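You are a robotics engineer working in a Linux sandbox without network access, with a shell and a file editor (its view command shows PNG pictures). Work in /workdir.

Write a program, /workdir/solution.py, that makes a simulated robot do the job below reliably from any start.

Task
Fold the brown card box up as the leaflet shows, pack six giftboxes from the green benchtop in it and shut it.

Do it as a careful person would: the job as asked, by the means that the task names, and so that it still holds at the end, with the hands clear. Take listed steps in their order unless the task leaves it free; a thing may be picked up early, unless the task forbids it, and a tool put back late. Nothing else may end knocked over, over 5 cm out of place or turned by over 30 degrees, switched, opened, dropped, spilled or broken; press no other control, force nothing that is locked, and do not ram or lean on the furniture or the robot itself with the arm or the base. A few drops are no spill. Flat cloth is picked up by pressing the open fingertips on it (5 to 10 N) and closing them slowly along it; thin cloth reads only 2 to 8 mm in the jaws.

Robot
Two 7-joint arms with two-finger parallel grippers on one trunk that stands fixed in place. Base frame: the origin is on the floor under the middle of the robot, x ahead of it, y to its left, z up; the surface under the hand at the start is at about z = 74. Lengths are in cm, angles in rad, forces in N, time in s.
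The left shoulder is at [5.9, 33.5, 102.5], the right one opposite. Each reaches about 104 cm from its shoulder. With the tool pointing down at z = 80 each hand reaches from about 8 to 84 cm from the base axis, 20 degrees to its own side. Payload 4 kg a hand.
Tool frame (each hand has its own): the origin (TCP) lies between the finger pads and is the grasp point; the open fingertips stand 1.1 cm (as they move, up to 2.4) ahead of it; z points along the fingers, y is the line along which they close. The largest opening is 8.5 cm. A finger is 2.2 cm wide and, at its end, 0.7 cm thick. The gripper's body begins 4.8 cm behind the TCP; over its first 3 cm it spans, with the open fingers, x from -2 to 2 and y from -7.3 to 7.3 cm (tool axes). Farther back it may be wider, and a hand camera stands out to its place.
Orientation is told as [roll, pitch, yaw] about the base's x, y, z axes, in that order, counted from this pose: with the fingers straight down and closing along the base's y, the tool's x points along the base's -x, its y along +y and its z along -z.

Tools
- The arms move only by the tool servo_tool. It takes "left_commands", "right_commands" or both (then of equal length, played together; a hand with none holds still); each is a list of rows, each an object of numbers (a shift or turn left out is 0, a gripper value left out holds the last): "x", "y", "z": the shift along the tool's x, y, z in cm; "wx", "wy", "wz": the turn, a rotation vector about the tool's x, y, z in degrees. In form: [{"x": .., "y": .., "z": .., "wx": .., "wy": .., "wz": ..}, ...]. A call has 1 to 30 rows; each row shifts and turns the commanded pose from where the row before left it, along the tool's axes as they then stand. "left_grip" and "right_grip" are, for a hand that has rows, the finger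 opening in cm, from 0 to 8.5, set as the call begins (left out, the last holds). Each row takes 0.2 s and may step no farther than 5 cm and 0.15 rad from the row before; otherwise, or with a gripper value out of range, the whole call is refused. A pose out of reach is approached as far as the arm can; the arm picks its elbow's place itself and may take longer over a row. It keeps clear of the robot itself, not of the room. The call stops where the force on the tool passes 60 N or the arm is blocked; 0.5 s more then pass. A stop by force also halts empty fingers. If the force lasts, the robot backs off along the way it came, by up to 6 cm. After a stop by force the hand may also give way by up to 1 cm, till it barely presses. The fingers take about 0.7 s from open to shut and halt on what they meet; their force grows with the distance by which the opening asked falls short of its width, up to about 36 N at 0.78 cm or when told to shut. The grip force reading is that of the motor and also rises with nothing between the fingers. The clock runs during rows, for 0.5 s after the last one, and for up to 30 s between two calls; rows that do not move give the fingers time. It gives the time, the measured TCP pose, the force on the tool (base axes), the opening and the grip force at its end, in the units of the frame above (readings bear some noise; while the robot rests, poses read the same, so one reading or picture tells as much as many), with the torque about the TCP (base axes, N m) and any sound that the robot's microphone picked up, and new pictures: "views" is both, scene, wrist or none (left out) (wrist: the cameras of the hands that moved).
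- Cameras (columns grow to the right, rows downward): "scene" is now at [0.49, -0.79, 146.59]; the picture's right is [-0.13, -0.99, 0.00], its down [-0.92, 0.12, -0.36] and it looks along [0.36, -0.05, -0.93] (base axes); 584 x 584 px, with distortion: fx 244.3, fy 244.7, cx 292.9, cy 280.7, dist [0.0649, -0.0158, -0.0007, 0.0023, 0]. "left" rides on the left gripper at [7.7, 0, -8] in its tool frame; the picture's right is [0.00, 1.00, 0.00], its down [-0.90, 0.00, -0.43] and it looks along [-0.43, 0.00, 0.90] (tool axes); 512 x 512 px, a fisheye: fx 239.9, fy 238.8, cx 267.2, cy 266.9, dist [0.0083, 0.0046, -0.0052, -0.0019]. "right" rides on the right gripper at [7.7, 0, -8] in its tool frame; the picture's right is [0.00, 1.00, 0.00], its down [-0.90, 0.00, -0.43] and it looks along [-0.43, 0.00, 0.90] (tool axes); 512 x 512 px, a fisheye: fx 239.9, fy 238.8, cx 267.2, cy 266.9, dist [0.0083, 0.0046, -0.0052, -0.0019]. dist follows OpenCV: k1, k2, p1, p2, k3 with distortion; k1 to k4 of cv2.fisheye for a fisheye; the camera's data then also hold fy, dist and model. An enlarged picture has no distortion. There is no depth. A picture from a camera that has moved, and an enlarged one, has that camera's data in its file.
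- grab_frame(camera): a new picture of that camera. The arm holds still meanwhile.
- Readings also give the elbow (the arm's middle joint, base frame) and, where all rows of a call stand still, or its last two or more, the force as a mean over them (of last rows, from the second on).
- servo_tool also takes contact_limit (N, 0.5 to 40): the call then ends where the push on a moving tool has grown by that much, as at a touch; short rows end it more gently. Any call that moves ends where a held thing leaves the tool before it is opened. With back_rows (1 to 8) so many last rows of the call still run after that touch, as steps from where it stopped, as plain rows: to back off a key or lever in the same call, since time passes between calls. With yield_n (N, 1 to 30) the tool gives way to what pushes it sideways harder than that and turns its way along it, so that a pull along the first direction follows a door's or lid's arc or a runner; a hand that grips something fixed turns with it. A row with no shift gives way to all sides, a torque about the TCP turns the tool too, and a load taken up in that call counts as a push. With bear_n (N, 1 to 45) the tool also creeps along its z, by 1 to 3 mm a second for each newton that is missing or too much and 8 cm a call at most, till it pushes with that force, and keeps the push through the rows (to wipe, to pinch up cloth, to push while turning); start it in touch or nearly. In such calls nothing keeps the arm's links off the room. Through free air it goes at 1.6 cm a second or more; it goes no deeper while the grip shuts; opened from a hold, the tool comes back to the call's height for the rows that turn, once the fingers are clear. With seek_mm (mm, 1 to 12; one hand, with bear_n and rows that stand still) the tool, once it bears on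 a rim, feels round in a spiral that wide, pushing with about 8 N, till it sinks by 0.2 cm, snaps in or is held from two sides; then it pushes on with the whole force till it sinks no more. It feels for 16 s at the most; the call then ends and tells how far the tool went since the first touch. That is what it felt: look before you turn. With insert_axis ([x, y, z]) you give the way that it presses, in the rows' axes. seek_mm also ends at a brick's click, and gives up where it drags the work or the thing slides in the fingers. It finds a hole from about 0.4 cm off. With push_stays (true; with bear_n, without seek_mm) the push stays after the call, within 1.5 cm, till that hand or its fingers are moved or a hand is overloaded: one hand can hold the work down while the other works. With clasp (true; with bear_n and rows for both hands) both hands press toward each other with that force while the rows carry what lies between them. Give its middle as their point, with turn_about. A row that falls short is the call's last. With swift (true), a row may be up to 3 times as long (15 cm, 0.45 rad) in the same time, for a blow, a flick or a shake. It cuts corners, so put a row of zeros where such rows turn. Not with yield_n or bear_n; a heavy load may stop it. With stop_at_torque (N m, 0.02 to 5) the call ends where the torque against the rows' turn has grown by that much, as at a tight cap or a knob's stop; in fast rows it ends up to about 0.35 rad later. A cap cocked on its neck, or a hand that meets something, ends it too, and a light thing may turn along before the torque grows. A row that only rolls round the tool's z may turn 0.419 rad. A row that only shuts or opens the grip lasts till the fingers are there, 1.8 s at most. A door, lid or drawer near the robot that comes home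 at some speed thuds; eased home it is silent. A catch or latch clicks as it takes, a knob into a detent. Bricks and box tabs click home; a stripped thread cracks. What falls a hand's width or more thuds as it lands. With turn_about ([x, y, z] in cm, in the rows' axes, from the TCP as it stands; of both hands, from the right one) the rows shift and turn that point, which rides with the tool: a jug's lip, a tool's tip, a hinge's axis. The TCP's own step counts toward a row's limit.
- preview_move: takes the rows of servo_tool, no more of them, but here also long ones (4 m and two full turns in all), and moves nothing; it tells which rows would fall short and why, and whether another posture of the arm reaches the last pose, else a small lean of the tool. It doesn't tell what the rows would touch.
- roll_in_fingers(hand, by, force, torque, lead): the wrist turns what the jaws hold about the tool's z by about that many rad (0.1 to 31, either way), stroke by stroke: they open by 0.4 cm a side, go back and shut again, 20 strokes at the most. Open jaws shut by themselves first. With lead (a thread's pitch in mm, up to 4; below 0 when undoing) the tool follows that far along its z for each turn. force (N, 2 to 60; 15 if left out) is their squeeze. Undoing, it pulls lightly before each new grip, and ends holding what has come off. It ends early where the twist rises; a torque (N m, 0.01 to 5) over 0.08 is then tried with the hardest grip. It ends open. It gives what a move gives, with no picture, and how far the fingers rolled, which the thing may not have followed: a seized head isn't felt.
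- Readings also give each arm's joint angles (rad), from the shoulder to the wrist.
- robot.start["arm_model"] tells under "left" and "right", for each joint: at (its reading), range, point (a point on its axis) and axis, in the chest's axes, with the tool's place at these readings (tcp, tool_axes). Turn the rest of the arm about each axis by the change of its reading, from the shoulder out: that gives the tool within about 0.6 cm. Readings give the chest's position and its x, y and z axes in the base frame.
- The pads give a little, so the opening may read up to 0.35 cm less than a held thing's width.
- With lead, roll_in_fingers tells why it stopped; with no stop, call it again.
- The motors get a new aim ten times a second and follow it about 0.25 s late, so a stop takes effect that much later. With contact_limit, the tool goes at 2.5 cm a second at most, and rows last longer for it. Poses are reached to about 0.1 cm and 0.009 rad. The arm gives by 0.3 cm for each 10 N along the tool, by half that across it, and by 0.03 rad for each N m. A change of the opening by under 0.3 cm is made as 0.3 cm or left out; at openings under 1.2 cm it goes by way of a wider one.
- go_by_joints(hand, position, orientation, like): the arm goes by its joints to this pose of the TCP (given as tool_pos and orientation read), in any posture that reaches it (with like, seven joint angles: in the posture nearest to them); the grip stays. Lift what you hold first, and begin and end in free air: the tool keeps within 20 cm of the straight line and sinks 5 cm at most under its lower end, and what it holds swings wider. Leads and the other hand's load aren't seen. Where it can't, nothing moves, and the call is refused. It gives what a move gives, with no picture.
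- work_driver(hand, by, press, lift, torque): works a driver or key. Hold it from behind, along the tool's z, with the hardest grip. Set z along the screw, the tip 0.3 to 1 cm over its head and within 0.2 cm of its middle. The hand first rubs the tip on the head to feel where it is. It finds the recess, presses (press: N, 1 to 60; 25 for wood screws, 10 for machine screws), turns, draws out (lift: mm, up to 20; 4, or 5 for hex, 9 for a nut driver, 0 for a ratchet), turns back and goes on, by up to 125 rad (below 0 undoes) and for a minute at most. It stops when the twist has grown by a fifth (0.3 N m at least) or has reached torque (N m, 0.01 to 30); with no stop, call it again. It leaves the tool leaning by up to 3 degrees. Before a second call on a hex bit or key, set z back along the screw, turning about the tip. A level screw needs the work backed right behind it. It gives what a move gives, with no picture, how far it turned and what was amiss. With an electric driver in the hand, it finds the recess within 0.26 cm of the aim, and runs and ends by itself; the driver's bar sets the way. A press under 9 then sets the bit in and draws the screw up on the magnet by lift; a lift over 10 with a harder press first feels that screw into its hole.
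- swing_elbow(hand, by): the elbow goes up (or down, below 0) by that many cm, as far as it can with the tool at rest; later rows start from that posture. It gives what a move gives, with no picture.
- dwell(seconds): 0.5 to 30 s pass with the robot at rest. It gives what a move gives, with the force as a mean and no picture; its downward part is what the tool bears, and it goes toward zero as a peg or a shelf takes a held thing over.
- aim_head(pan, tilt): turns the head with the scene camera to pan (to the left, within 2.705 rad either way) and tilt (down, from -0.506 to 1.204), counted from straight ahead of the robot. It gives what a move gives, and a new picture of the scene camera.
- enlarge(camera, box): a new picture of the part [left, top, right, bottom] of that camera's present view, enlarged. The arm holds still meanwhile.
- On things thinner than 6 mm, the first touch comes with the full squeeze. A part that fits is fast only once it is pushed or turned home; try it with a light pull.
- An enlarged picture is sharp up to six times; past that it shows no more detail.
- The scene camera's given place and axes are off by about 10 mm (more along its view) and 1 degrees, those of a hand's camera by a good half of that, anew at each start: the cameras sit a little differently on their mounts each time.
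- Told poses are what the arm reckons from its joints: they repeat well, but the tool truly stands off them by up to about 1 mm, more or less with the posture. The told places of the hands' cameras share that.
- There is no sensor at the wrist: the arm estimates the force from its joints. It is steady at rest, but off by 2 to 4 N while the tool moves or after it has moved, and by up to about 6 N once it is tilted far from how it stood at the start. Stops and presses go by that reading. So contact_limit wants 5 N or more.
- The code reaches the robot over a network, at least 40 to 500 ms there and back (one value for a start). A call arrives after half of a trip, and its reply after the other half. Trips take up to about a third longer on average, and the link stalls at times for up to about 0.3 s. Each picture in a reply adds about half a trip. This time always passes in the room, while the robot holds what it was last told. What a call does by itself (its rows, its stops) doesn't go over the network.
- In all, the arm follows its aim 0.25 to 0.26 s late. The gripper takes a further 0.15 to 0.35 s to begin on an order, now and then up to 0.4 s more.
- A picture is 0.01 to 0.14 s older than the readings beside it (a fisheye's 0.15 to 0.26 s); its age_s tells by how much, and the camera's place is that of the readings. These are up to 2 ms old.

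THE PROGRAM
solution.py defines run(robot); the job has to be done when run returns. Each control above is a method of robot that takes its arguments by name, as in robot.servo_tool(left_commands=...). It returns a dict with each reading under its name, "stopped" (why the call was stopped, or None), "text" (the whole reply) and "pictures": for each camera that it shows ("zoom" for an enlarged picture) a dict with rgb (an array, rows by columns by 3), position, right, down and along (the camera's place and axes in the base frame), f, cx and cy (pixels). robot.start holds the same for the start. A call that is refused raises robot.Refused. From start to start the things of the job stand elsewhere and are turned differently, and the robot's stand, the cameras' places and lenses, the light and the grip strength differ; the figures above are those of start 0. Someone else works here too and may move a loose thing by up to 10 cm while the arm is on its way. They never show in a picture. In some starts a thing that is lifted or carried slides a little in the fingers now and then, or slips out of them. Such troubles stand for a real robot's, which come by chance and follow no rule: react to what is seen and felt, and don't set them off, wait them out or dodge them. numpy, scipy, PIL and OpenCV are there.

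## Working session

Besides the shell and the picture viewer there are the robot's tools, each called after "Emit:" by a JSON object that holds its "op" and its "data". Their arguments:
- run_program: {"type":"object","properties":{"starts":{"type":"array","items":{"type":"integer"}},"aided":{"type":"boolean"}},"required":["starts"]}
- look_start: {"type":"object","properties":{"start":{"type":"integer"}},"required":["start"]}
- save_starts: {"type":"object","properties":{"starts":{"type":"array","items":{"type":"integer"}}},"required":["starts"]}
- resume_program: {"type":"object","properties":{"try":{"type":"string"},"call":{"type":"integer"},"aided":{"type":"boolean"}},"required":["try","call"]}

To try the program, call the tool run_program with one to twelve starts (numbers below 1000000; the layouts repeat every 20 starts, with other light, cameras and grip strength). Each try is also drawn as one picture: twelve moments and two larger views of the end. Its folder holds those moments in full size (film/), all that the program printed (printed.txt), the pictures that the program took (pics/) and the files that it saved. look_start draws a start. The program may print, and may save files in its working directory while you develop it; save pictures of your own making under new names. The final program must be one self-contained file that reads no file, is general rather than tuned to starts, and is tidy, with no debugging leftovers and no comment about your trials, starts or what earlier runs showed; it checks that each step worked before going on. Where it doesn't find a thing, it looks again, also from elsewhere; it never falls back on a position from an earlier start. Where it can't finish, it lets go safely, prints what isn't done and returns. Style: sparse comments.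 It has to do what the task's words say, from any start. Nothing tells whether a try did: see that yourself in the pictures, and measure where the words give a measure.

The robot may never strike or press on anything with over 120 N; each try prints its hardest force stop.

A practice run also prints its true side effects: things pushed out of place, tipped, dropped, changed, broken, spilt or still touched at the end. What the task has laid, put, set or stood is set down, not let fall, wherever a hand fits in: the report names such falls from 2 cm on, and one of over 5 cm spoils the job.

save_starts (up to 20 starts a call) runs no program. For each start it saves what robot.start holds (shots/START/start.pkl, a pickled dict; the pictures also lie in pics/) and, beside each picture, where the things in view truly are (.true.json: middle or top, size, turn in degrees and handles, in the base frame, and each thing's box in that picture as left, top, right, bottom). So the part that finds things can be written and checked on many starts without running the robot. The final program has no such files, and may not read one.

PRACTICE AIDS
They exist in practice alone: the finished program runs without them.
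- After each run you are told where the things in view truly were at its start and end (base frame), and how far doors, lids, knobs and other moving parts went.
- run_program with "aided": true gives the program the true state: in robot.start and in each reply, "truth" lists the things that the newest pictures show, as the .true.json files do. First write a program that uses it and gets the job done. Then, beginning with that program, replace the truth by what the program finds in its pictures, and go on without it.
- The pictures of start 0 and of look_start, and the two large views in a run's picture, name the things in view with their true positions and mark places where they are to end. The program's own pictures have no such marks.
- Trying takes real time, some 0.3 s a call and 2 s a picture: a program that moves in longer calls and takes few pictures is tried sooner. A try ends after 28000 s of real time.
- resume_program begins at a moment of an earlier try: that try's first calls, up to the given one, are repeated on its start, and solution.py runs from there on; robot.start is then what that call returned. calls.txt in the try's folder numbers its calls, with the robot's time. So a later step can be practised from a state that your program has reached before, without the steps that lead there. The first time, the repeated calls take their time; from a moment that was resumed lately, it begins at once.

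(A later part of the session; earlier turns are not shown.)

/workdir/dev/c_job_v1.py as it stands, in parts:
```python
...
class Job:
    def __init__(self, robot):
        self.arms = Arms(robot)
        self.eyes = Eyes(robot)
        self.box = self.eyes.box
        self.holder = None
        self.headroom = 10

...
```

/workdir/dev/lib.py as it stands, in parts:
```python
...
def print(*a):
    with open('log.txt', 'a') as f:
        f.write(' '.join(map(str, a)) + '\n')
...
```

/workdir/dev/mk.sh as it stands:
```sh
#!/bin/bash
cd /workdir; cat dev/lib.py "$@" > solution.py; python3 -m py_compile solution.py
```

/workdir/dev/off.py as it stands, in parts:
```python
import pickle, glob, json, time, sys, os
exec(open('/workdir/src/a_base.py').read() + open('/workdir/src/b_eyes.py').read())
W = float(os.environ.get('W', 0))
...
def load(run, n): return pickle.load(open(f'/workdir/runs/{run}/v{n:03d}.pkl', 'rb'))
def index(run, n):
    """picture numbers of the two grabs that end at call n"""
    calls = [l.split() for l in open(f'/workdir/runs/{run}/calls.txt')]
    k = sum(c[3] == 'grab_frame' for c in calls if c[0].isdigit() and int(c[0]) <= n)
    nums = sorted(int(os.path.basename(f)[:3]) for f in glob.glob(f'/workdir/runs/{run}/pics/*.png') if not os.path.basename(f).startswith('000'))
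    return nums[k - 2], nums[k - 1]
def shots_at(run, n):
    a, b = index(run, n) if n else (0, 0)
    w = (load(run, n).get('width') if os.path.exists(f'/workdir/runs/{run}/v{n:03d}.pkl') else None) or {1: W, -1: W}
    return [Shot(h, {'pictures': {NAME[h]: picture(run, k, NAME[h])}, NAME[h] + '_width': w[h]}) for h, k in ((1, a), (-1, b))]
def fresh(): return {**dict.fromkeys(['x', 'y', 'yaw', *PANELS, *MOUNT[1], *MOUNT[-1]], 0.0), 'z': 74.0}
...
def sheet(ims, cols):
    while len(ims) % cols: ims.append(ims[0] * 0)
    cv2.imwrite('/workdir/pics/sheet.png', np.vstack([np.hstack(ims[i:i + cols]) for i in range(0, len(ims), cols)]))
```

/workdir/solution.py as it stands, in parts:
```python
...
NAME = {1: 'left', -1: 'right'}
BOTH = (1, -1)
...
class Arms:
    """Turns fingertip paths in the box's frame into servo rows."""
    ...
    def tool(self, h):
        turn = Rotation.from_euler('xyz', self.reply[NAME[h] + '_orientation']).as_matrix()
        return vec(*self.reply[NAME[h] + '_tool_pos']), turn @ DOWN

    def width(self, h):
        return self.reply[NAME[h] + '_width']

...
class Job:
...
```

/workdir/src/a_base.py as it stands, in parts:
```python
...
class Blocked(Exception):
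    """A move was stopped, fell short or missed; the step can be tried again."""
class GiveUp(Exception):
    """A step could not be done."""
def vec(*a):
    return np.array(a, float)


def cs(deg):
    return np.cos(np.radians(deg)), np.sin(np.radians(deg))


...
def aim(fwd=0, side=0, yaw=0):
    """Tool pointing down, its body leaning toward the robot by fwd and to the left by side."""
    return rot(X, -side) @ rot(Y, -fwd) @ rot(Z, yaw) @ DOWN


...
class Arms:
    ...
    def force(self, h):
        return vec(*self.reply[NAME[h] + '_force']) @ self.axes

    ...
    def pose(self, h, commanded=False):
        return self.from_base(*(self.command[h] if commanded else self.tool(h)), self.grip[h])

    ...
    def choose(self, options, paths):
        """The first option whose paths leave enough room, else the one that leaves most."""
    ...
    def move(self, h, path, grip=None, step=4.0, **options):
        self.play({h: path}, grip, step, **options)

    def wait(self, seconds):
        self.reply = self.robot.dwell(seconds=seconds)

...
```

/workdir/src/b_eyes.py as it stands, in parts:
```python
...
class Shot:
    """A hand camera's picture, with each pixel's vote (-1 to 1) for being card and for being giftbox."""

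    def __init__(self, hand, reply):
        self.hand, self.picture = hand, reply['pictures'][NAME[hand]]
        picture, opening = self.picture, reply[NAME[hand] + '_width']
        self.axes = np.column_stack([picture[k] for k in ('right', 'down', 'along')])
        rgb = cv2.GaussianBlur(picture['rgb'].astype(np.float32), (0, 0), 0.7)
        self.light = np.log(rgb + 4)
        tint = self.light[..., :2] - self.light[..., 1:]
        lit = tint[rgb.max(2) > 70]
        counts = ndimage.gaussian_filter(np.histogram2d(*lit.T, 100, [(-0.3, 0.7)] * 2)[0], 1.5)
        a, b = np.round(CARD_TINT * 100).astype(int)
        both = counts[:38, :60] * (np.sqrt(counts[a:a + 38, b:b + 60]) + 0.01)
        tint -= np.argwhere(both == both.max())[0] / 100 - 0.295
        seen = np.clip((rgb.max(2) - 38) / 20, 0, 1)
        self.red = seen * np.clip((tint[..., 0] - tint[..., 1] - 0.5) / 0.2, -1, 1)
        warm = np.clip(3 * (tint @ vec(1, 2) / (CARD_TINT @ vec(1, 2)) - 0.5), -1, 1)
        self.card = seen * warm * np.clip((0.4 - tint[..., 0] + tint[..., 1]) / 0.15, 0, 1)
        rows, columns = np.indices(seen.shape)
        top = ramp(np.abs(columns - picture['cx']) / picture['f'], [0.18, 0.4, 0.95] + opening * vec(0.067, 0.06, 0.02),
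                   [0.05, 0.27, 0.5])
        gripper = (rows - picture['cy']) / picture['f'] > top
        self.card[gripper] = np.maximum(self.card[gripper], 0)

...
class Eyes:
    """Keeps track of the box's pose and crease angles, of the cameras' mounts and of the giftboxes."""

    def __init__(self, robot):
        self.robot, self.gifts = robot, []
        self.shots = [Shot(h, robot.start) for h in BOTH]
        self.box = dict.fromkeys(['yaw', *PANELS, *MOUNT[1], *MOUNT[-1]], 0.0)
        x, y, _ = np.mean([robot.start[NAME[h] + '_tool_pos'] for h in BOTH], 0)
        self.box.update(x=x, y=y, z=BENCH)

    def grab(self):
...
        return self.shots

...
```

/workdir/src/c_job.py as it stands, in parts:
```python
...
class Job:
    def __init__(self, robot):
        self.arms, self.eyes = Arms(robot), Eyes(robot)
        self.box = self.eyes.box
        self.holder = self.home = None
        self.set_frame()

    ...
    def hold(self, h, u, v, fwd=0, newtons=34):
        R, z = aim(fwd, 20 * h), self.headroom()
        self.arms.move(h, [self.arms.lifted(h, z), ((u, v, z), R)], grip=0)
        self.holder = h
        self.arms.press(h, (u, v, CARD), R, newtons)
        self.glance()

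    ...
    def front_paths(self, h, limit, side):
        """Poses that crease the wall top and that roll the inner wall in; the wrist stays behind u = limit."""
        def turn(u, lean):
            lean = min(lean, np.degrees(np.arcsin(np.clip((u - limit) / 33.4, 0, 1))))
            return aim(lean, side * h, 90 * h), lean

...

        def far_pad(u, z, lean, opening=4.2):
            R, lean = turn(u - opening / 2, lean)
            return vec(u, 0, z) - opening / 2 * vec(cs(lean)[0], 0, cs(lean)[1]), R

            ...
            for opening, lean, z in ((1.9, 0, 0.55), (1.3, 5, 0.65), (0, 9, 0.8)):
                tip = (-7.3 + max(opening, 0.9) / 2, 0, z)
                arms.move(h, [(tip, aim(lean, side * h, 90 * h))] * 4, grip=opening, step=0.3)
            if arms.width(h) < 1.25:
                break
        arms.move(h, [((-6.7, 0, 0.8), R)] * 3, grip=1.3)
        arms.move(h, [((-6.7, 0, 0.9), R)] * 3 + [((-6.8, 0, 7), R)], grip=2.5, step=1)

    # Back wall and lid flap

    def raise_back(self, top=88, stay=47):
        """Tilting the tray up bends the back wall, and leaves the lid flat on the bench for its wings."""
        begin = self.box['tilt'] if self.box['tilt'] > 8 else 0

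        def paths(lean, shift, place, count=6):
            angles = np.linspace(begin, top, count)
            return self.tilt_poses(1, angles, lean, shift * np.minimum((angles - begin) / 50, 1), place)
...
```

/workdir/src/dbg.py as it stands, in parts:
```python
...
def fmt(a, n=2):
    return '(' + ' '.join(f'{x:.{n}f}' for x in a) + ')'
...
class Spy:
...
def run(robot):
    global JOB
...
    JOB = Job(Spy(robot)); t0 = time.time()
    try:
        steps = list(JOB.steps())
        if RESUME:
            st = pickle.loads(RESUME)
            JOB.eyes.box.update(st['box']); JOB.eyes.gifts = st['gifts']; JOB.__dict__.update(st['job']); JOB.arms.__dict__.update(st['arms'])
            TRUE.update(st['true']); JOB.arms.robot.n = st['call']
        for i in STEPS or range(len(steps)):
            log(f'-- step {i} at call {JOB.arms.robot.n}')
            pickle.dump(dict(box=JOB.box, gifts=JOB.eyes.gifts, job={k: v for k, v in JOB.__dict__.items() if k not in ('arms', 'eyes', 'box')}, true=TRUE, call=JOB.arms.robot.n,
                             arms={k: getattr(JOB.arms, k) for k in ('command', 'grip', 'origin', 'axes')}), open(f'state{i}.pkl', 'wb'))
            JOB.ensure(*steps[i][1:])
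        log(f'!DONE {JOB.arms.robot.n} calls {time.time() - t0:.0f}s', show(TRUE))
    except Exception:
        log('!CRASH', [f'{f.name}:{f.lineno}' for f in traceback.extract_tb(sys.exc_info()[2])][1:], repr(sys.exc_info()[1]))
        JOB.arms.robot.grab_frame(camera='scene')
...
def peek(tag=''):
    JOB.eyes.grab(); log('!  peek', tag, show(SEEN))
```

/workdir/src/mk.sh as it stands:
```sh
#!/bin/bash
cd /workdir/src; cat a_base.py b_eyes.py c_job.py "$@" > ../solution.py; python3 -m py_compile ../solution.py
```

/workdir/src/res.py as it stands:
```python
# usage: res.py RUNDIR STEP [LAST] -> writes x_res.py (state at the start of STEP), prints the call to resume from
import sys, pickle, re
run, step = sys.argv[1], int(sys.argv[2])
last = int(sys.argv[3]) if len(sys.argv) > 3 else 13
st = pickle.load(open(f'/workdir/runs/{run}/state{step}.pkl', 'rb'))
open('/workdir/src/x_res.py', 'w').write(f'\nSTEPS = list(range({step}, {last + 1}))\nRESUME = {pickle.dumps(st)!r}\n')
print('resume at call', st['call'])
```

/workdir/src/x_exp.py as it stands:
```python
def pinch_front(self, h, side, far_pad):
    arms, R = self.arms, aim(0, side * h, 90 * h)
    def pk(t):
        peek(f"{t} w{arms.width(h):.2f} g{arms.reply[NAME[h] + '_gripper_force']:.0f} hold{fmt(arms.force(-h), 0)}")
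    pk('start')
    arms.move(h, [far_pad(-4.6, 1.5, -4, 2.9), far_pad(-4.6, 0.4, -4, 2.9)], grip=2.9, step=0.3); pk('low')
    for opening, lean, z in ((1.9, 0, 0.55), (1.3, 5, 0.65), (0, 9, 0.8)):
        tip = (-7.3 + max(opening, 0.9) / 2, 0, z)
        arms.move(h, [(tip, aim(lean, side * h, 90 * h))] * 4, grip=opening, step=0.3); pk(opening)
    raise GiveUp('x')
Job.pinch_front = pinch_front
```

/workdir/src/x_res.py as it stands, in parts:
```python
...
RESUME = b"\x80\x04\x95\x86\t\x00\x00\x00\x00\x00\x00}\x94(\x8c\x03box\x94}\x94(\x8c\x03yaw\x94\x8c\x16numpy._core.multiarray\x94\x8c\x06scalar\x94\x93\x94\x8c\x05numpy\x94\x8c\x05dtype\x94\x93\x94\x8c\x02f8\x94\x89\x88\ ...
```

```bash
cd /workdir/src && python3 - <<'E'
s = open('dbg.py').read()
s = s.replace("    JOB = Job(Spy(robot)); t0", "    if RESUME: robot.start['pictures'] = {n: dict(rgb=np.full((8, 8, 3), 99), cx=0, cy=0, f=1, right=X, down=Y, along=Z) for n in ('left', 'right')}\n    JOB = Job(Spy(robot)); t0")
open('dbg.py', 'w').write(s)
E
./mk.sh dbg.py x_res.py x_exp.py; cd ..; python3 - <<'E'
import pickle, runpy
g = runpy.run_path('solution.py')
import numpy as np
r = {'pictures': {'left': dict(rgb=np.full((8, 8, 3), 99), cx=0, cy=0, f=1, right=g['X'], down=g['Y'], along=g['Z'])}, 'left_width': 0}
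g['Shot'](1, r); print('ok')
E
```

```text
ok
```

Emit:
{"op": "resume_program", "data": {"try": "042_start3", "call": 111, "aided": true}}

```text
start 3: the program ran to its end; ended at 267 s after 7 calls; force stops 0; side effects: order box is still touched; picture: runs/044_start3/film.png
truly, at the start (base frame, cm): brown card box middle [51.9, -7.4, 74.1], turned -101.0 degrees; giftbox middle [49.1, 14.9, 74.8], turned -68.0 degrees; brown card box inside top [52.1, -7.4, 74.3], turned -101.0 degrees; giftbox middle [68.2, 7.6, 74.8], turned -95.0 degrees; giftbox middle [38.8, 15.4, 74.8], turned -97.0 degrees; giftbox middle [61.5, -26.5, 74.8], turned -87.0 degrees; giftbox middle [46.7, -25.7, 74.8], turned -110.0 degrees; giftbox middle [57.7, -32.7, 74.8], turned -94.0 degrees; brown card box left side middle [54.1, 4.5, 74.1], turned to 0.0 degrees (shut 90.0, open 0.0); brown card box left front ear middle [45.0, 6.2, 74.1], turned to 0.0 degrees (shut 90.0, open 0.0); brown card box left back ear middle [63.0, 2.9, 74.1], turned to 0.0 degrees (shut 90.0, open 0.0); brown card box front wall middle [42.9, -5.7, 74.1], turned to -0.0 degrees (shut 90.0, open 0.0); brown card box wall top middle [40.7, -5.3, 74.1], turned to -0.0 degrees (shut 90.0, open 0.0); brown card box back wall middle [60.9, -9.0, 74.1], turned to -0.0 degrees (shut 90.0, open 0.0); brown card box left lid wing middle [71.6, 0.3, 74.1], turned to 0.0 degrees (shut 90.0, open 0.0); brown card box inner wall middle [38.5, -4.9, 74.1], turned to 0.0 degrees (shut 90.0, open 0.0)
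truly, at the end (base frame, cm): brown card box middle [51.0, -7.5, 74.1], turned -100.0 degrees; giftbox middle [49.1, 14.9, 74.8], turned -68.0 degrees; brown card box inside top [51.1, -7.6, 74.3], turned -100.0 degrees; giftbox middle [68.2, 7.6, 74.8], turned -95.0 degrees; giftbox middle [38.8, 15.4, 74.8], turned -97.0 degrees; giftbox middle [61.5, -26.5, 74.8], turned -87.0 degrees; giftbox middle [46.7, -25.7, 74.8], turned -110.0 degrees; giftbox middle [57.7, -32.7, 74.8], turned -94.0 degrees; brown card box right back ear middle [56.3, -16.7, 76.2], turned to 88.7 degrees (shut 90.0, open 0.0); brown card box back wall middle [59.9, -9.2, 74.1], turned to 0.0 degrees (shut 90.0, open 0.0); brown card box right side middle [49.1, -17.6, 76.1], turned to 87.2 degrees (shut 90.0, open 0.0); brown card box left back ear middle [59.2, -1.0, 76.1], turned to 87.9 degrees (shut 90.0, open 0.0); brown card box right front ear middle [42.8, -14.0, 76.2], turned to 88.8 degrees (shut 90.0, open 0.0); brown card box left side middle [52.8, 2.5, 76.1], turned to 89.1 degrees (shut 90.0, open 0.0); brown card box lid middle [68.4, -10.7, 74.2], turned to 0.0 degrees (shut 90.0, open 0.0); brown card box front wall middle [42.3, -6.0, 75.3], turned to 35.4 degrees (shut 90.0, open 0.0)
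truly, parts that move: brown card box left side turns from 90 (shut) to 0 (open) degrees: 0 at the start, 0 to 89.2 on the way, 89.1 at the end; brown card box left front ear turns from 90 (shut) to 0 (open) degrees: 0 at the start, 0 to 87.8 on the way, 87.8 at the end; brown card box left back ear turns from 90 (shut) to 0 (open) degrees: 0 at the start, 0 to 87.9 on the way, 87.9 at the end; brown card box front wall turns from 90 (shut) to 0 (open) degrees: -0 at the start, -0 to 35.4 on the way, 35.4 at the end; brown card box wall top turns from 90 (shut) to 0 (open) degrees: -0 at the start, -0 to -0 on the way, -0 at the end; brown card box back wall turns from 90 (shut) to 0 (open) degrees: -0 at the start, -0.1 to -0 on the way, 0 at the end; brown card box left lid wing turns from 90 (shut) to 0 (open) degrees: 0 at the start, 0 to 0 on the way, 0 at the end; brown card box inner wall turns from 90 (shut) to 0 (open) degrees: 0 at the start, 0 to 0 on the way, 0 at the end
```

```bash
cd /workdir; cat runs/044_start3/log.txt | cut -c1-170; tail -5 runs/044_start3/moves.txt; ls runs/044_start3/pics/*.png | tail -14 | xargs -n1 basename | tr '\n' ' '
```

```text
-- step 6 at call 111
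!CRASH ['ensure:1098', 'lock_front:803', 'hold:590', 'glance:579', 'd_grab:1162', 'grab:481', '__init__:276'] KeyError('left_width')
[112] hold:587 r (3.96 -3.08 9.92) d(0.0 0.1 0.1) F(2 -0 1) w0.00 
[113] hold:589 r (3.93 -2.99 1.28) d(0.1 -0.0 0.1) F(3 -2 0) w0.00 
[114] hold:589 r (3.97 -2.98 0.59) d(0.0 -0.0 -0.4) F(-0 -4 12) w0.00 
[115] hold:589 r (3.97 -2.98 0.56) d(-0.3 -0.3 -1.3) F(1 -2 24) w0.00 
[116] hold:589 r (3.97 -2.98 0.55) d(-0.5 -0.3 -1.7) F(2 -3 30) w0.00 
142_right.png 148_left.png 149_scene.png 
```

```bash
cd /workdir/src && python3 - <<'E'
s = open('b_eyes.py').read()
s = s.replace('''    def __init__(self, hand, reply):
        self.hand, self.picture = hand, reply['pictures'][NAME[hand]]
        picture, opening = self.picture, reply[NAME[hand] + '_width']
''', '''    def __init__(self, hand, picture, opening):
        self.hand, self.picture = hand, picture
''')
s = s.replace('''    def __init__(self, robot):
        self.robot, self.gifts = robot, []
        self.shots = [Shot(h, robot.start) for h in BOTH]
''', '''    def __init__(self, robot, arms):
        self.robot, self.arms, self.gifts = robot, arms, []
        self.shots = [self.shot(h, robot.start) for h in BOTH]
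''')
s = s.replace('''    def grab(self):
        self.shots = [Shot(h, self.robot.grab_frame(camera=NAME[h])) for h in BOTH]
''', '''    def shot(self, h, reply):
        return Shot(h, reply['pictures'][NAME[h]], self.arms.width(h))

    def grab(self):
        self.shots = [self.shot(h, self.robot.grab_frame(camera=NAME[h])) for h in BOTH]
''')
s = s.replace("x, y, _ = np.mean([robot.start[NAME[h] + '_tool_pos'] for h in BOTH], 0)", "x, y, _ = np.mean([arms.tool(h)[0] for h in BOTH], 0)")
open('b_eyes.py', 'w').write(s)
s = open('c_job.py').read()
s = s.replace("        self.arms, self.eyes = Arms(robot), Eyes(robot)\n", "        self.arms = Arms(robot)\n        self.eyes = Eyes(robot, self.arms)\n")
open('c_job.py', 'w').write(s)
s = open('../dev/off.py').read()
s = s.replace("Shot(h, {'pictures': {NAME[h]: picture(run, k, NAME[h])}, NAME[h] + '_width': w[h]})", "Shot(h, picture(run, k, NAME[h]), w[h])")
open('../dev/off.py', 'w').write(s)
E
./mk.sh dbg.py x_res.py x_exp.py; grep -n "Eyes(\|Shot(" ../solution.py; python3 - <<'E'
import pickle
print(open('/workdir/runs/044_start3/printed.txt').read()[:300])
E
```

```text
480:        return Shot(h, reply['pictures'][NAME[h]], self.arms.width(h))
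530:        self.eyes = Eyes(robot, self.arms)
```

Emit:
{"op": "resume_program", "data": {"try": "042_start3", "call": 111, "aided": true}}

```text
start 3: the program ran to its end; ended at 319 s after 34 calls; force stops 0; side effects: order box is still touched; order box front is still touched; order box inner is still touched; picture: runs/045_start3/film.png
truly, at the start (base frame, cm): brown card box middle [51.9, -7.4, 74.1], turned -101.0 degrees; giftbox middle [49.1, 14.9, 74.8], turned -68.0 degrees; brown card box inside top [52.1, -7.4, 74.3], turned -101.0 degrees; giftbox middle [68.2, 7.6, 74.8], turned -95.0 degrees; giftbox middle [38.8, 15.4, 74.8], turned -97.0 degrees; giftbox middle [61.5, -26.5, 74.8], turned -87.0 degrees; giftbox middle [46.7, -25.7, 74.8], turned -110.0 degrees; giftbox middle [57.7, -32.7, 74.8], turned -94.0 degrees; brown card box left side middle [54.1, 4.5, 74.1], turned to 0.0 degrees (shut 90.0, open 0.0); brown card box left front ear middle [45.0, 6.2, 74.1], turned to 0.0 degrees (shut 90.0, open 0.0); brown card box left back ear middle [63.0, 2.9, 74.1], turned to 0.0 degrees (shut 90.0, open 0.0); brown card box front wall middle [42.9, -5.7, 74.1], turned to -0.0 degrees (shut 90.0, open 0.0); brown card box wall top middle [40.7, -5.3, 74.1], turned to -0.0 degrees (shut 90.0, open 0.0); brown card box back wall middle [60.9, -9.0, 74.1], turned to -0.0 degrees (shut 90.0, open 0.0); brown card box left lid wing middle [71.6, 0.3, 74.1], turned to 0.0 degrees (shut 90.0, open 0.0); brown card box inner wall middle [38.5, -4.9, 74.1], turned to 0.0 degrees (shut 90.0, open 0.0)
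truly, at the end (base frame, cm): brown card box middle [51.0, -7.4, 74.1], turned -100.0 degrees; giftbox middle [49.1, 14.9, 74.8], turned -68.0 degrees; brown card box inside top [51.1, -7.5, 74.3], turned -100.0 degrees; giftbox middle [68.2, 7.6, 74.8], turned -95.0 degrees; giftbox middle [38.8, 15.4, 74.8], turned -97.0 degrees; giftbox middle [61.5, -26.5, 74.8], turned -87.0 degrees; giftbox middle [46.7, -25.7, 74.8], turned -110.0 degrees; giftbox middle [57.7, -32.7, 74.8], turned -94.0 degrees; brown card box front wall middle [43.9, -6.2, 76.1], turned to 89.1 degrees (shut 90.0, open 0.0); brown card box inner wall middle [44.7, -6.3, 76.4], turned to 102.6 degrees (shut 90.0, open 0.0); brown card box wall top middle [44.2, -6.2, 78.2], turned to 71.0 degrees (shut 90.0, open 0.0); brown card box right back ear middle [56.3, -16.5, 76.1], turned to 89.5 degrees (shut 90.0, open 0.0); brown card box back wall middle [59.9, -9.1, 74.1], turned to 0.0 degrees (shut 90.0, open 0.0); brown card box right front ear middle [42.8, -13.8, 76.1], turned to 89.5 degrees (shut 90.0, open 0.0); brown card box right side middle [49.1, -17.5, 76.1], turned to 89.4 degrees (shut 90.0, open 0.0); brown card box left back ear middle [59.2, -0.9, 76.1], turned to 87.9 degrees (shut 90.0, open 0.0)
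truly, parts that move: brown card box left side turns from 90 (shut) to 0 (open) degrees: 0 at the start, 0 to 89.2 on the way, 89.1 at the end; brown card box left front ear turns from 90 (shut) to 0 (open) degrees: 0 at the start, 0 to 90.1 on the way, 89.5 at the end; brown card box left back ear turns from 90 (shut) to 0 (open) degrees: 0 at the start, 0 to 87.9 on the way, 87.9 at the end; brown card box front wall turns from 90 (shut) to 0 (open) degrees: -0 at the start, -0 to 90.7 on the way, 89.1 at the end; brown card box wall top turns from 90 (shut) to 0 (open) degrees: -0 at the start, -0 to 98.3 on the way, 71 at the end; brown card box back wall turns from 90 (shut) to 0 (open) degrees: -0 at the start, -0.1 to -0 on the way, 0 at the end; brown card box left lid wing turns from 90 (shut) to 0 (open) degrees: 0 at the start, 0 to 0 on the way, 0 at the end; brown card box inner wall turns from 90 (shut) to 0 (open) degrees: 0 at the start, 0 to 102.6 on the way, 102.6 at the end
```

```bash
cd /workdir; cat runs/045_start3/log.txt | cut -c1-170; tail -5 runs/045_start3/moves.txt; ls runs/045_start3/pics/*.png | tail -14 | xargs -n1 basename | tr '\n' ' '
```

```text
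-- step 6 at call 111
 [118] glance sh0.99 err(0.1 -0.2)-0.1   
!  peek start w3.40 g1 hold(-1 -4 33) S:?/90 EF:90/90 EB:?/90 F:90/98/26
!  peek low w3.04 g3 hold(-1 -3 32) S:?/90 EF:90/90 EB:?/90 F:91/98/50
!  peek 1.9 w2.40 g12 hold(-1 -3 33) S:?/90 EF:89/89 EB:?/90 F:88/94/64
!  peek 1.3 w1.80 g18 hold(-1 -3 33) S:?/89 EF:89/89 EB:?/90 F:88/79/88
!  peek 0 w1.36 g20 hold(-1 -3 33) S:?/89 EF:90/90 EB:?/90 F:89/71/103
!CRASH ['ensure:1101', 'lock_front:822', 'pinch_front:1254'] GiveUp('x')
[130] lock_front:820 l (-5.86 -0.03 2.39) d(0.0 0.0 -0.1) F(1 -2 3) w3.40 
[133] pinch_front:1250 l (-6.08 -0.09 0.81) d(0.0 0.1 -0.3) F(-3 -2 7) w3.04 
[136] pinch_front:1253 l (-6.34 -0.02 0.38) d(-0.0 0.0 0.2) F(3 -2 -1) w2.40 
[139] pinch_front:1253 l (-6.58 0.02 0.42) d(-0.1 -0.0 0.2) F(5 -2 -0) w1.80 
[142] pinch_front:1253 l (-6.77 0.02 0.47) d(-0.1 -0.0 0.3) F(7 -3 -2) w1.36 
142_right.png 148_left.png 149_right.png 164_left.png 165_right.png 168_left.png 169_right.png 171_left.png 172_right.png 174_left.png 175_right.png 177_left.png 178_right.png 179_scene.png 
```

```bash
cd /workdir/src && python3 - <<'E'
s = open('c_job.py').read()
a, b = s.index("        def far_pad(u, z, lean, opening=4.2):"), s.index("    # Back wall and lid flap")
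s = s[:a] + '''        def pad(u, z, lean, opening=4.2):
            """The far pad's tip at (u, z); with the opening below 0, the near pad's."""
            R, lean = turn(u - opening / 2, lean)
            return vec(u, 0, z) - opening / 2 * vec(cs(lean)[0], 0, cs(lean)[1]), R

        return shut, bend, pad

    def lock_front(self):
        def paths(h, limit, side):
            shut, bend, pad = self.front_paths(h, limit, side)
            return {h: [shut(-16.5, 2.6), shut(-16.5, 9), shut(-8.3, 6.9), pad(-10, 9, 30), pad(-5, 5, 30)],
                    -h: [((4, -3 * h, 0), aim(-15, -20 * h))]}

        arms = self.arms
        h, limit, side = arms.choose(
            [(h, limit, side) for limit in (-31, -27, -24, -21) for side in (0, -8, 8) for h in BOTH], paths)
        shut, bend, pad = self.front_paths(h, limit, side)
        self.hold(-h, 4, -3 * h, -15, 36)
        arms.move(h, [((-8, 10 * h, 13), shut(-16.5, 9)[1]), shut(-12, 12)], grip=0)
        if self.box['front wall'] < 68:
            arms.heard = ''

        if self.box['inner wall'] == 0:
            arms.move(h, [shut(-16.5, 10), shut(-16.5, 2.6)])
            arms.move(h, [shut(*spot) for spot in ((-14.3, 2.8), (-12.8, 4), (-11.2, 5.2), (-9.9, 6.1))], step=0.5)
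            arms.move(h, [bend(a) for a in range(0, 91, 3)], step=0.5)
            arms.wait(8)
            arms.move(h, [bend(a) for a in np.linspace(90, 40, 9)[1:]] + [shut(-7.5, 8.5), shut(-10.5, 9.5)], step=0.8)
            arms.move(h, [pad(-10.3, 9.5, 30), pad(-10, 6.6, 30)], grip=4.2, step=1.5)
            arms.move(h, [pad(u, z, 30) for u, z in ((-7.5, 6.6), (-5.2, 5.8), (-4.2, 5.05), (-3.85, 4.3))], step=0.4)
        else:
            # An inner wall that has sprung out again is curled already; the near pad stands the front wall up.
            arms.move(h, [pad(-12.5, z, 30, -7.5) for z in (8, 8, 2.3)], grip=7.5, step=1.5)
            for opening in (7.5, 6.4, 5.3, 4.2):
                arms.move(h, [pad(-7.6, 2.2, 30, -opening)] * 2, grip=opening, step=0.4)
        arms.move(h, [pad(-3.75, 3.2, 25)], step=0.3)
        self.box.update({'front wall': 90, 'wall top': 90, 'inner wall': 90})
        if arms.width(h) > 4.6:
            raise Blocked('a finger gave way')

        # The tabs only scrape over the base if the inner wall is pinched by its very edge.
        R = pad(0, 0, 0)[1]
        arms.move(h, [pad(-4.2, 2.3, 0, 3.3)], grip=3.3, step=0.3)
        for pull in (0.1, 0.4, 0.7):
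            arms.move(h, [pad(-4.15, 0.35, 0, 3.3)] * 3, grip=3.3, step=0.3)
            for opening in (2.6, 1.9, 1.3, 0):
                u = -7.3 + max(opening, 0.9) / 2 - pull * (opening < 2)
                arms.move(h, [((u, 0, 0.4 + 1.1 * abs(cs(side)[1])), R)] * 4, grip=opening, step=0.3)
            if arms.width(h) < 1.15:
                break
        arms.move(h, [((-6.7, 0, 0.7), R)] * 3, grip=1.3)
        arms.move(h, [((-6.7, 0, 0.9), R)] * 3 + [((-6.8, 0, 7), R)], grip=2.5, step=1)
        for v in (0, 5 * h):
            if arms.heard.count('click') < 2:
                arms.move(h, [((-6.5, v, 6.5), R)] * 3 + [((-6.5, v, 4.8), R)], grip=0)
                arms.move(h, [((-6.5, v, 2.8), R)] * 3, step=0.15)
                arms.move(h, [((-6.5, v, 7), R)], step=0.5)
        if arms.heard.count('click') < 2:
            raise Blocked('the tabs did not click')

''' + s[b:]
open('c_job.py', 'w').write(s)
E
python3 res.py 042_start3 6 13; cat > x_exp.py <<'E'
_st = pickle.loads(RESUME); _st['box'] = pickle.loads(BOX146); _st['call'] = 146
del _st['arms']['command'], _st['arms']['grip']; RESUME = pickle.dumps(_st)
E
python3 - <<'E'
import pickle
b = pickle.load(open('/workdir/runs/042_start3/v146.pkl', 'rb'))['box']
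s = open('/workdir/src/x_exp.py').read()
open('/workdir/src/x_exp.py', 'w').write(f'BOX146 = {pickle.dumps(b)!r}\n' + s)
E
sed -i 's/            TRUE.update(st\[.true.\]); JOB.arms.robot.n = st\[.call.\]/&; JOB.set_frame()/' dbg.py; ./mk.sh dbg.py x_res.py x_exp.py; sed -n 143,148p ../runs/042_start3/calls.txt
```

```text
resume at call 111
143 337.0 s servo_tool
144 340.7 s servo_tool
145 340.8 s grab_frame
146 341.0 s grab_frame
147 343.1 s servo_tool
148 344.9 s servo_tool
```

Emit:
{"op": "resume_program", "data": {"try": "042_start3", "call": 146, "aided": true}}

```text
start 3: the program ran to its end; ended at 670 s after 177 calls; force stops 1, the hardest at 60 N; side effects: none; picture: runs/046_start3/film.png
truly, at the start (base frame, cm): brown card box middle [51.9, -7.4, 74.1], turned -101.0 degrees; giftbox middle [49.1, 14.9, 74.8], turned -68.0 degrees; brown card box inside top [52.1, -7.4, 74.3], turned -101.0 degrees; giftbox middle [68.2, 7.6, 74.8], turned -95.0 degrees; giftbox middle [38.8, 15.4, 74.8], turned -97.0 degrees; giftbox middle [61.5, -26.5, 74.8], turned -87.0 degrees; giftbox middle [46.7, -25.7, 74.8], turned -110.0 degrees; giftbox middle [57.7, -32.7, 74.8], turned -94.0 degrees; brown card box left side middle [54.1, 4.5, 74.1], turned to 0.0 degrees (shut 90.0, open 0.0); brown card box left front ear middle [45.0, 6.2, 74.1], turned to 0.0 degrees (shut 90.0, open 0.0); brown card box left back ear middle [63.0, 2.9, 74.1], turned to 0.0 degrees (shut 90.0, open 0.0); brown card box front wall middle [42.9, -5.7, 74.1], turned to -0.0 degrees (shut 90.0, open 0.0); brown card box wall top middle [40.7, -5.3, 74.1], turned to -0.0 degrees (shut 90.0, open 0.0); brown card box back wall middle [60.9, -9.0, 74.1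], turned to -0.0 degrees (shut 90.0, open 0.0); brown card box left lid wing middle [71.6, 0.3, 74.1], turned to 0.0 degrees (shut 90.0, open 0.0); brown card box inner wall middle [38.5, -4.9, 74.1], turned to 0.0 degrees (shut 90.0, open 0.0)
truly, at the end (base frame, cm): brown card box middle [51.7, -7.4, 74.2], turned -98.0 degrees; giftbox middle [49.1, 14.9, 74.8], turned -68.0 degrees; brown card box inside top [51.9, -7.5, 74.3], turned -98.0 degrees; giftbox middle [68.2, 7.6, 74.8], turned -95.0 degrees; giftbox middle [38.8, 15.4, 74.8], turned -97.0 degrees; giftbox middle [61.5, -26.5, 74.8], turned -87.0 degrees; giftbox middle [46.7, -25.7, 74.8], turned -110.0 degrees; giftbox middle [57.7, -32.7, 74.8], turned -94.0 degrees; brown card box right side middle [50.3, -17.6, 76.1], turned to 87.2 degrees (shut 90.0, open 0.0); brown card box left side middle [53.1, 2.6, 76.1], turned to 89.1 degrees (shut 90.0, open 0.0); brown card box right back ear middle [57.6, -16.3, 76.2], turned to 85.2 degrees (shut 90.0, open 0.0); brown card box left back ear middle [59.6, -0.5, 76.1], turned to 87.7 degrees (shut 90.0, open 0.0); brown card box right front ear middle [43.8, -14.3, 76.2], turned to 88.6 degrees (shut 90.0, open 0.0); brown card box left front ear middle [45.9, 1.2, 76.1], turned to 88.5 degrees (shut 90.0, open 0.0); brown card box right lid wing middle [68.0, -20.9, 74.2], turned to 0.0 degrees (shut 90.0, open 0.0); brown card box left lid wing middle [71.0, 1.2, 74.2], turned to 0.0 degrees (shut 90.0, open 0.0)
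truly, parts that move: brown card box left side turns from 90 (shut) to 0 (open) degrees: 0 at the start, 0 to 90.4 on the way, 89.1 at the end; brown card box left front ear turns from 90 (shut) to 0 (open) degrees: 0 at the start, 0 to 92.2 on the way, 88.5 at the end; brown card box left back ear turns from 90 (shut) to 0 (open) degrees: 0 at the start, 0 to 87.9 on the way, 87.7 at the end; brown card box front wall turns from 90 (shut) to 0 (open) degrees: -0 at the start, -0 to 90.7 on the way, 46.4 at the end; brown card box wall top turns from 90 (shut) to 0 (open) degrees: -0 at the start, -0 to 98.2 on the way, 57 at the end; brown card box back wall turns from 90 (shut) to 0 (open) degrees: -0 at the start, -0.1 to 2.3 on the way, -0 at the end; brown card box left lid wing turns from 90 (shut) to 0 (open) degrees: 0 at the start, 0 to 0 on the way, 0 at the end; brown card box inner wall turns from 90 (shut) to 0 (open) degrees: 0 at the start, 0 to 101.7 on the way, 49 at the end
```

```bash
cd /workdir; cat runs/046_start3/log.txt | grep -v "^--" | cut -c1-150; grep lock_front runs/046_start3/moves.txt | head -22 | cut -c1-100
```

```text
 [153] glance sh0.99 err(-0.2 -0.2)+0.7   
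!RETREAT ['lock_front:848'] the tabs did not click
![190] look sh0.98 err(-1.5 -0.2)+0.2 front wall=76 | S:89/87 EF:88/89 EB:88/85 
![197] glance sh0.98 err(-1.0 -0.2)+0.3   
!RETREAT ['lock_front:848'] the tabs did not click
![234] look sh0.98 err(-1.5 -0.2)+0.8 front wall=77 | S:89/87 EF:88/87 EB:88/85 
![241] glance sh0.99 err(-1.0 -0.2)+0.8   
!RETREAT ['lock_front:848'] the tabs did not click
![278] look sh0.98 err(-1.5 -0.2)+0.3 front wall=75 | S:89/87 EF:87/87 EB:88/85 
![285] glance sh0.99 err(-1.0 -0.2)+0.4   
!RETREAT ['lock_front:848'] the tabs did not click
![322] look sh0.98 err(-1.2 -0.2)+0.9 front wall=72 | S:89/87 EF:88/89 EB:88/85 
!CRASH ['ensure:1113'] GiveUp(Blocked('the tabs did not click'))
[154] lock_front:808 l (-12.10 -0.02 11.98) d(0.1 0.0 0.0) F(-0 -1 1) w0.00 
[155] lock_front:822 l (-9.31 -0.00 4.16) d(0.1 0.0 0.0) F(-0 -1 2) w7.48 
[156] lock_front:824 l (-4.58 -0.04 4.00) d(0.2 0.0 0.1) F(-4 -0 1) w7.56 
[157] lock_front:824 l (-4.94 -0.06 3.70) d(0.1 0.1 0.1) F(-2 -2 -2) w6.43 
[158] lock_front:824 l (-5.36 -0.04 3.50) d(0.1 0.0 0.0) F(-1 -1 0) w5.40 
[159] lock_front:824 l (-5.82 -0.05 3.22) d(0.0 0.0 0.0) F(-1 -1 2) w4.24 
[160] lock_front:825 l (-5.71 -0.03 2.30) d(0.1 0.0 0.0) F(-2 -0 1) w4.20 
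[161] lock_front:832 l (-5.97 0.05 2.04) d(0.1 -0.0 0.3) F(-1 -1 -4) w3.92 
[162] lock_front:834 l (-5.70 -0.01 0.55) d(-0.1 0.0 -0.2) F(-1 -0 3) w3.72 
[163] lock_front:837 l (-5.74 0.00 0.40) d(-0.3 -0.0 0.0) F(4 -2 -0) w3.64 
[164] lock_front:837 l (-5.76 0.00 0.37) d(-0.7 -0.0 0.0) F(10 -3 -2) w3.60 
[165] lock_front:837 l (-5.94 0.00 0.36) d(-0.8 -0.0 0.0) F(13 -3 -5) w3.52 
[166] lock_front:837 l (-5.99 -0.02 0.38) d(-1.0 0.0 0.0) F(15 -4 -4) w3.48 
[167] lock_front:834 l (-6.05 -0.04 0.24) d(0.2 0.0 0.1) F(-4 -1 0) w4.32 
[168] lock_front:837 l (-6.15 -0.05 0.23) d(0.1 0.1 0.2) F(-4 -2 -1) w4.28 
[169] lock_front:837 l (-6.78 -0.05 0.22) d(0.0 0.1 0.2) F(0 -1 -4) w4.12 
[170] lock_front:837 l (-7.05 -0.04 0.18) d(-0.0 0.0 0.2) F(1 -1 -4) w4.12 
[171] lock_front:837 l (-7.36 -0.05 0.32) d(0.1 0.1 0.1) F(-2 -0 0) w3.67 
[172] lock_front:834 l (-5.91 -0.05 0.73) d(0.1 0.0 -0.4) F(-7 1 7) w3.96 
[173] lock_front:837 l (-6.14 -0.05 0.74) d(0.1 0.1 -0.3) F(-5 1 5) w3.84 
[174] lock_front:837 l (-7.04 -0.06 0.44) d(-0.0 0.1 -0.0) F(-2 -3 1) w3.76 
[175] lock_front:837 l (-7.32 -0.04 0.26) d(-0.0 0.0 0.1) F(-0 -2 -2) w3.72 
```

```bash
cd /workdir/src && cat >> x_exp.py <<'E'
_mv = Arms.move
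CNT = [0]
def x_move(s, h, path, grip=None, step=4.0, **o):
    who = sys._getframe(1).f_code.co_name
    _mv(s, h, path, grip, step, **o)
    if who == 'lock_front':
        CNT[0] += 1
        if CNT[0] > 1: peek(f'{CNT[0]} {fmt(s.pose(h)[0], 1)} w{s.width(h):.2f} F{fmt(s.force(h), 0)}')
        if CNT[0] == 11: raise GiveUp('x')
Arms.move = x_move
E
./mk.sh dbg.py x_res.py x_exp.py
```

```text
(no output)
```

Emit:
{"op": "resume_program", "data": {"try": "042_start3", "call": 146, "aided": true}}

```text
start 3: the program ran to its end; ended at 377 s after 39 calls; force stops 0; side effects: order box is still touched; order box front is still touched; order box inner is still touched; picture: runs/047_start3/film.png
truly, at the start (base frame, cm): brown card box middle [51.9, -7.4, 74.1], turned -101.0 degrees; giftbox middle [49.1, 14.9, 74.8], turned -68.0 degrees; brown card box inside top [52.1, -7.4, 74.3], turned -101.0 degrees; giftbox middle [68.2, 7.6, 74.8], turned -95.0 degrees; giftbox middle [38.8, 15.4, 74.8], turned -97.0 degrees; giftbox middle [61.5, -26.5, 74.8], turned -87.0 degrees; giftbox middle [46.7, -25.7, 74.8], turned -110.0 degrees; giftbox middle [57.7, -32.7, 74.8], turned -94.0 degrees; brown card box left side middle [54.1, 4.5, 74.1], turned to 0.0 degrees (shut 90.0, open 0.0); brown card box left front ear middle [45.0, 6.2, 74.1], turned to 0.0 degrees (shut 90.0, open 0.0); brown card box left back ear middle [63.0, 2.9, 74.1], turned to 0.0 degrees (shut 90.0, open 0.0); brown card box front wall middle [42.9, -5.7, 74.1], turned to -0.0 degrees (shut 90.0, open 0.0); brown card box wall top middle [40.7, -5.3, 74.1], turned to -0.0 degrees (shut 90.0, open 0.0); brown card box back wall middle [60.9, -9.0, 74.1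], turned to -0.0 degrees (shut 90.0, open 0.0); brown card box left lid wing middle [71.6, 0.3, 74.1], turned to 0.0 degrees (shut 90.0, open 0.0); brown card box inner wall middle [38.5, -4.9, 74.1], turned to 0.0 degrees (shut 90.0, open 0.0)
truly, at the end (base frame, cm): brown card box middle [51.0, -7.5, 74.1], turned -100.0 degrees; giftbox middle [49.1, 14.9, 74.8], turned -68.0 degrees; brown card box inside top [51.2, -7.5, 74.3], turned -100.0 degrees; giftbox middle [68.2, 7.6, 74.8], turned -95.0 degrees; giftbox middle [38.8, 15.4, 74.8], turned -97.0 degrees; giftbox middle [61.5, -26.5, 74.8], turned -87.0 degrees; giftbox middle [46.7, -25.7, 74.8], turned -110.0 degrees; giftbox middle [57.7, -32.7, 74.8], turned -94.0 degrees; brown card box inner wall middle [45.3, -6.5, 77.3], turned to 90.2 degrees (shut 90.0, open 0.0); brown card box front wall middle [43.7, -6.2, 76.1], turned to 82.1 degrees (shut 90.0, open 0.0); brown card box wall top middle [43.6, -6.2, 78.3], turned to 46.6 degrees (shut 90.0, open 0.0); brown card box right back ear middle [56.6, -16.6, 76.1], turned to 83.3 degrees (shut 90.0, open 0.0); brown card box back wall middle [60.0, -9.1, 74.1], turned to 0.0 degrees (shut 90.0, open 0.0); brown card box right front ear middle [42.9, -14.0, 76.2], turned to 88.7 degrees (shut 90.0, open 0.0); brown card box right side middle [49.3, -17.6, 76.1], turned to 88.4 degrees (shut 90.0, open 0.0); brown card box left side middle [52.7, 2.5, 76.1], turned to 89.1 degrees (shut 90.0, open 0.0)
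truly, parts that move: brown card box left side turns from 90 (shut) to 0 (open) degrees: 0 at the start, 0 to 89.1 on the way, 89.1 at the end; brown card box left front ear turns from 90 (shut) to 0 (open) degrees: 0 at the start, 0 to 88.5 on the way, 88.5 at the end; brown card box left back ear turns from 90 (shut) to 0 (open) degrees: 0 at the start, 0 to 87.9 on the way, 87.9 at the end; brown card box front wall turns from 90 (shut) to 0 (open) degrees: -0 at the start, -0 to 82.4 on the way, 82.1 at the end; brown card box wall top turns from 90 (shut) to 0 (open) degrees: -0 at the start, -0 to 57.5 on the way, 46.6 at the end; brown card box back wall turns from 90 (shut) to 0 (open) degrees: -0 at the start, -0 to 2.7 on the way, 0 at the end; brown card box left lid wing turns from 90 (shut) to 0 (open) degrees: 0 at the start, 0 to 0 on the way, 0 at the end; brown card box inner wall turns from 90 (shut) to 0 (open) degrees: 0 at the start, 0 to 90.2 on the way, 90.2 at the end
```

```bash
cd /workdir && cat runs/047_start3/log.txt | grep -v "^--" | cut -c1-150; python3 - <<'E'
import glob, cv2, numpy as np
L = sorted(glob.glob('/workdir/runs/047_start3/pics/*_left.png'))[1:]; R = sorted(glob.glob('/workdir/runs/047_start3/pics/*_right.png'))[-10:]
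ims = [cv2.resize(cv2.imread(L[k]), (400, 400)) for k in (0, 1, 5, 6, 8)]
cv2.imwrite('/workdir/pics/sheet.png', np.hstack(ims))
E
```

```text
 [153] glance sh0.99 err(-0.2 -0.2)+0.7   
!  peek 2 (-9.2 0.0 4.2) w7.48 F(-1 -1 2) S:?/87 EF:88/88 EB:?/83 F:52/58/54
!  peek 3 (-4.5 0.0 3.9) w7.60 F(-4 -1 2) S:89/87 EF:88/88 EB:?/83 F:68/58/54
!  peek 4 (-4.9 0.0 3.6) w6.43 F(-2 -1 1) S:?/87 EF:?/88 EB:88/83 F:70/58/54
!  peek 5 (-5.4 0.1 3.4) w5.40 F(-1 -1 0) S:?/87 EF:?/88 EB:88/83 F:70/58/54
!  peek 6 (-5.8 0.1 3.1) w4.32 F(-0 -0 0) S:?/87 EF:?/88 EB:88/83 F:71/57/54
!  peek 7 (-5.7 0.0 2.3) w4.28 F(-2 -0 2) S:?/87 EF:88/88 EB:88/83 F:64/58/54
!  peek 8 (-5.9 0.1 2.0) w3.92 F(-3 -1 -5) T:3 S:89/87 EF:88/88 EB:?/83 F:74/40/84 B:3/?/?
!  peek 9 (-5.7 0.1 0.5) w3.67 F(-2 1 3) S:89/88 EF:?/89 EB:?/83 F:82/49/85
!  peek 10 (-5.7 0.1 0.3) w3.60 F(2 -0 1) S:89/88 EF:?/89 EB:?/83 F:82/48/88
!  peek 11 (-5.7 0.1 0.3) w3.55 F(8 -2 -1) S:89/88 EF:?/89 EB:?/83 F:82/47/90
!CRASH ['ensure:1105', 'lock_front:837', 'x_move:1260'] GiveUp('x')
```

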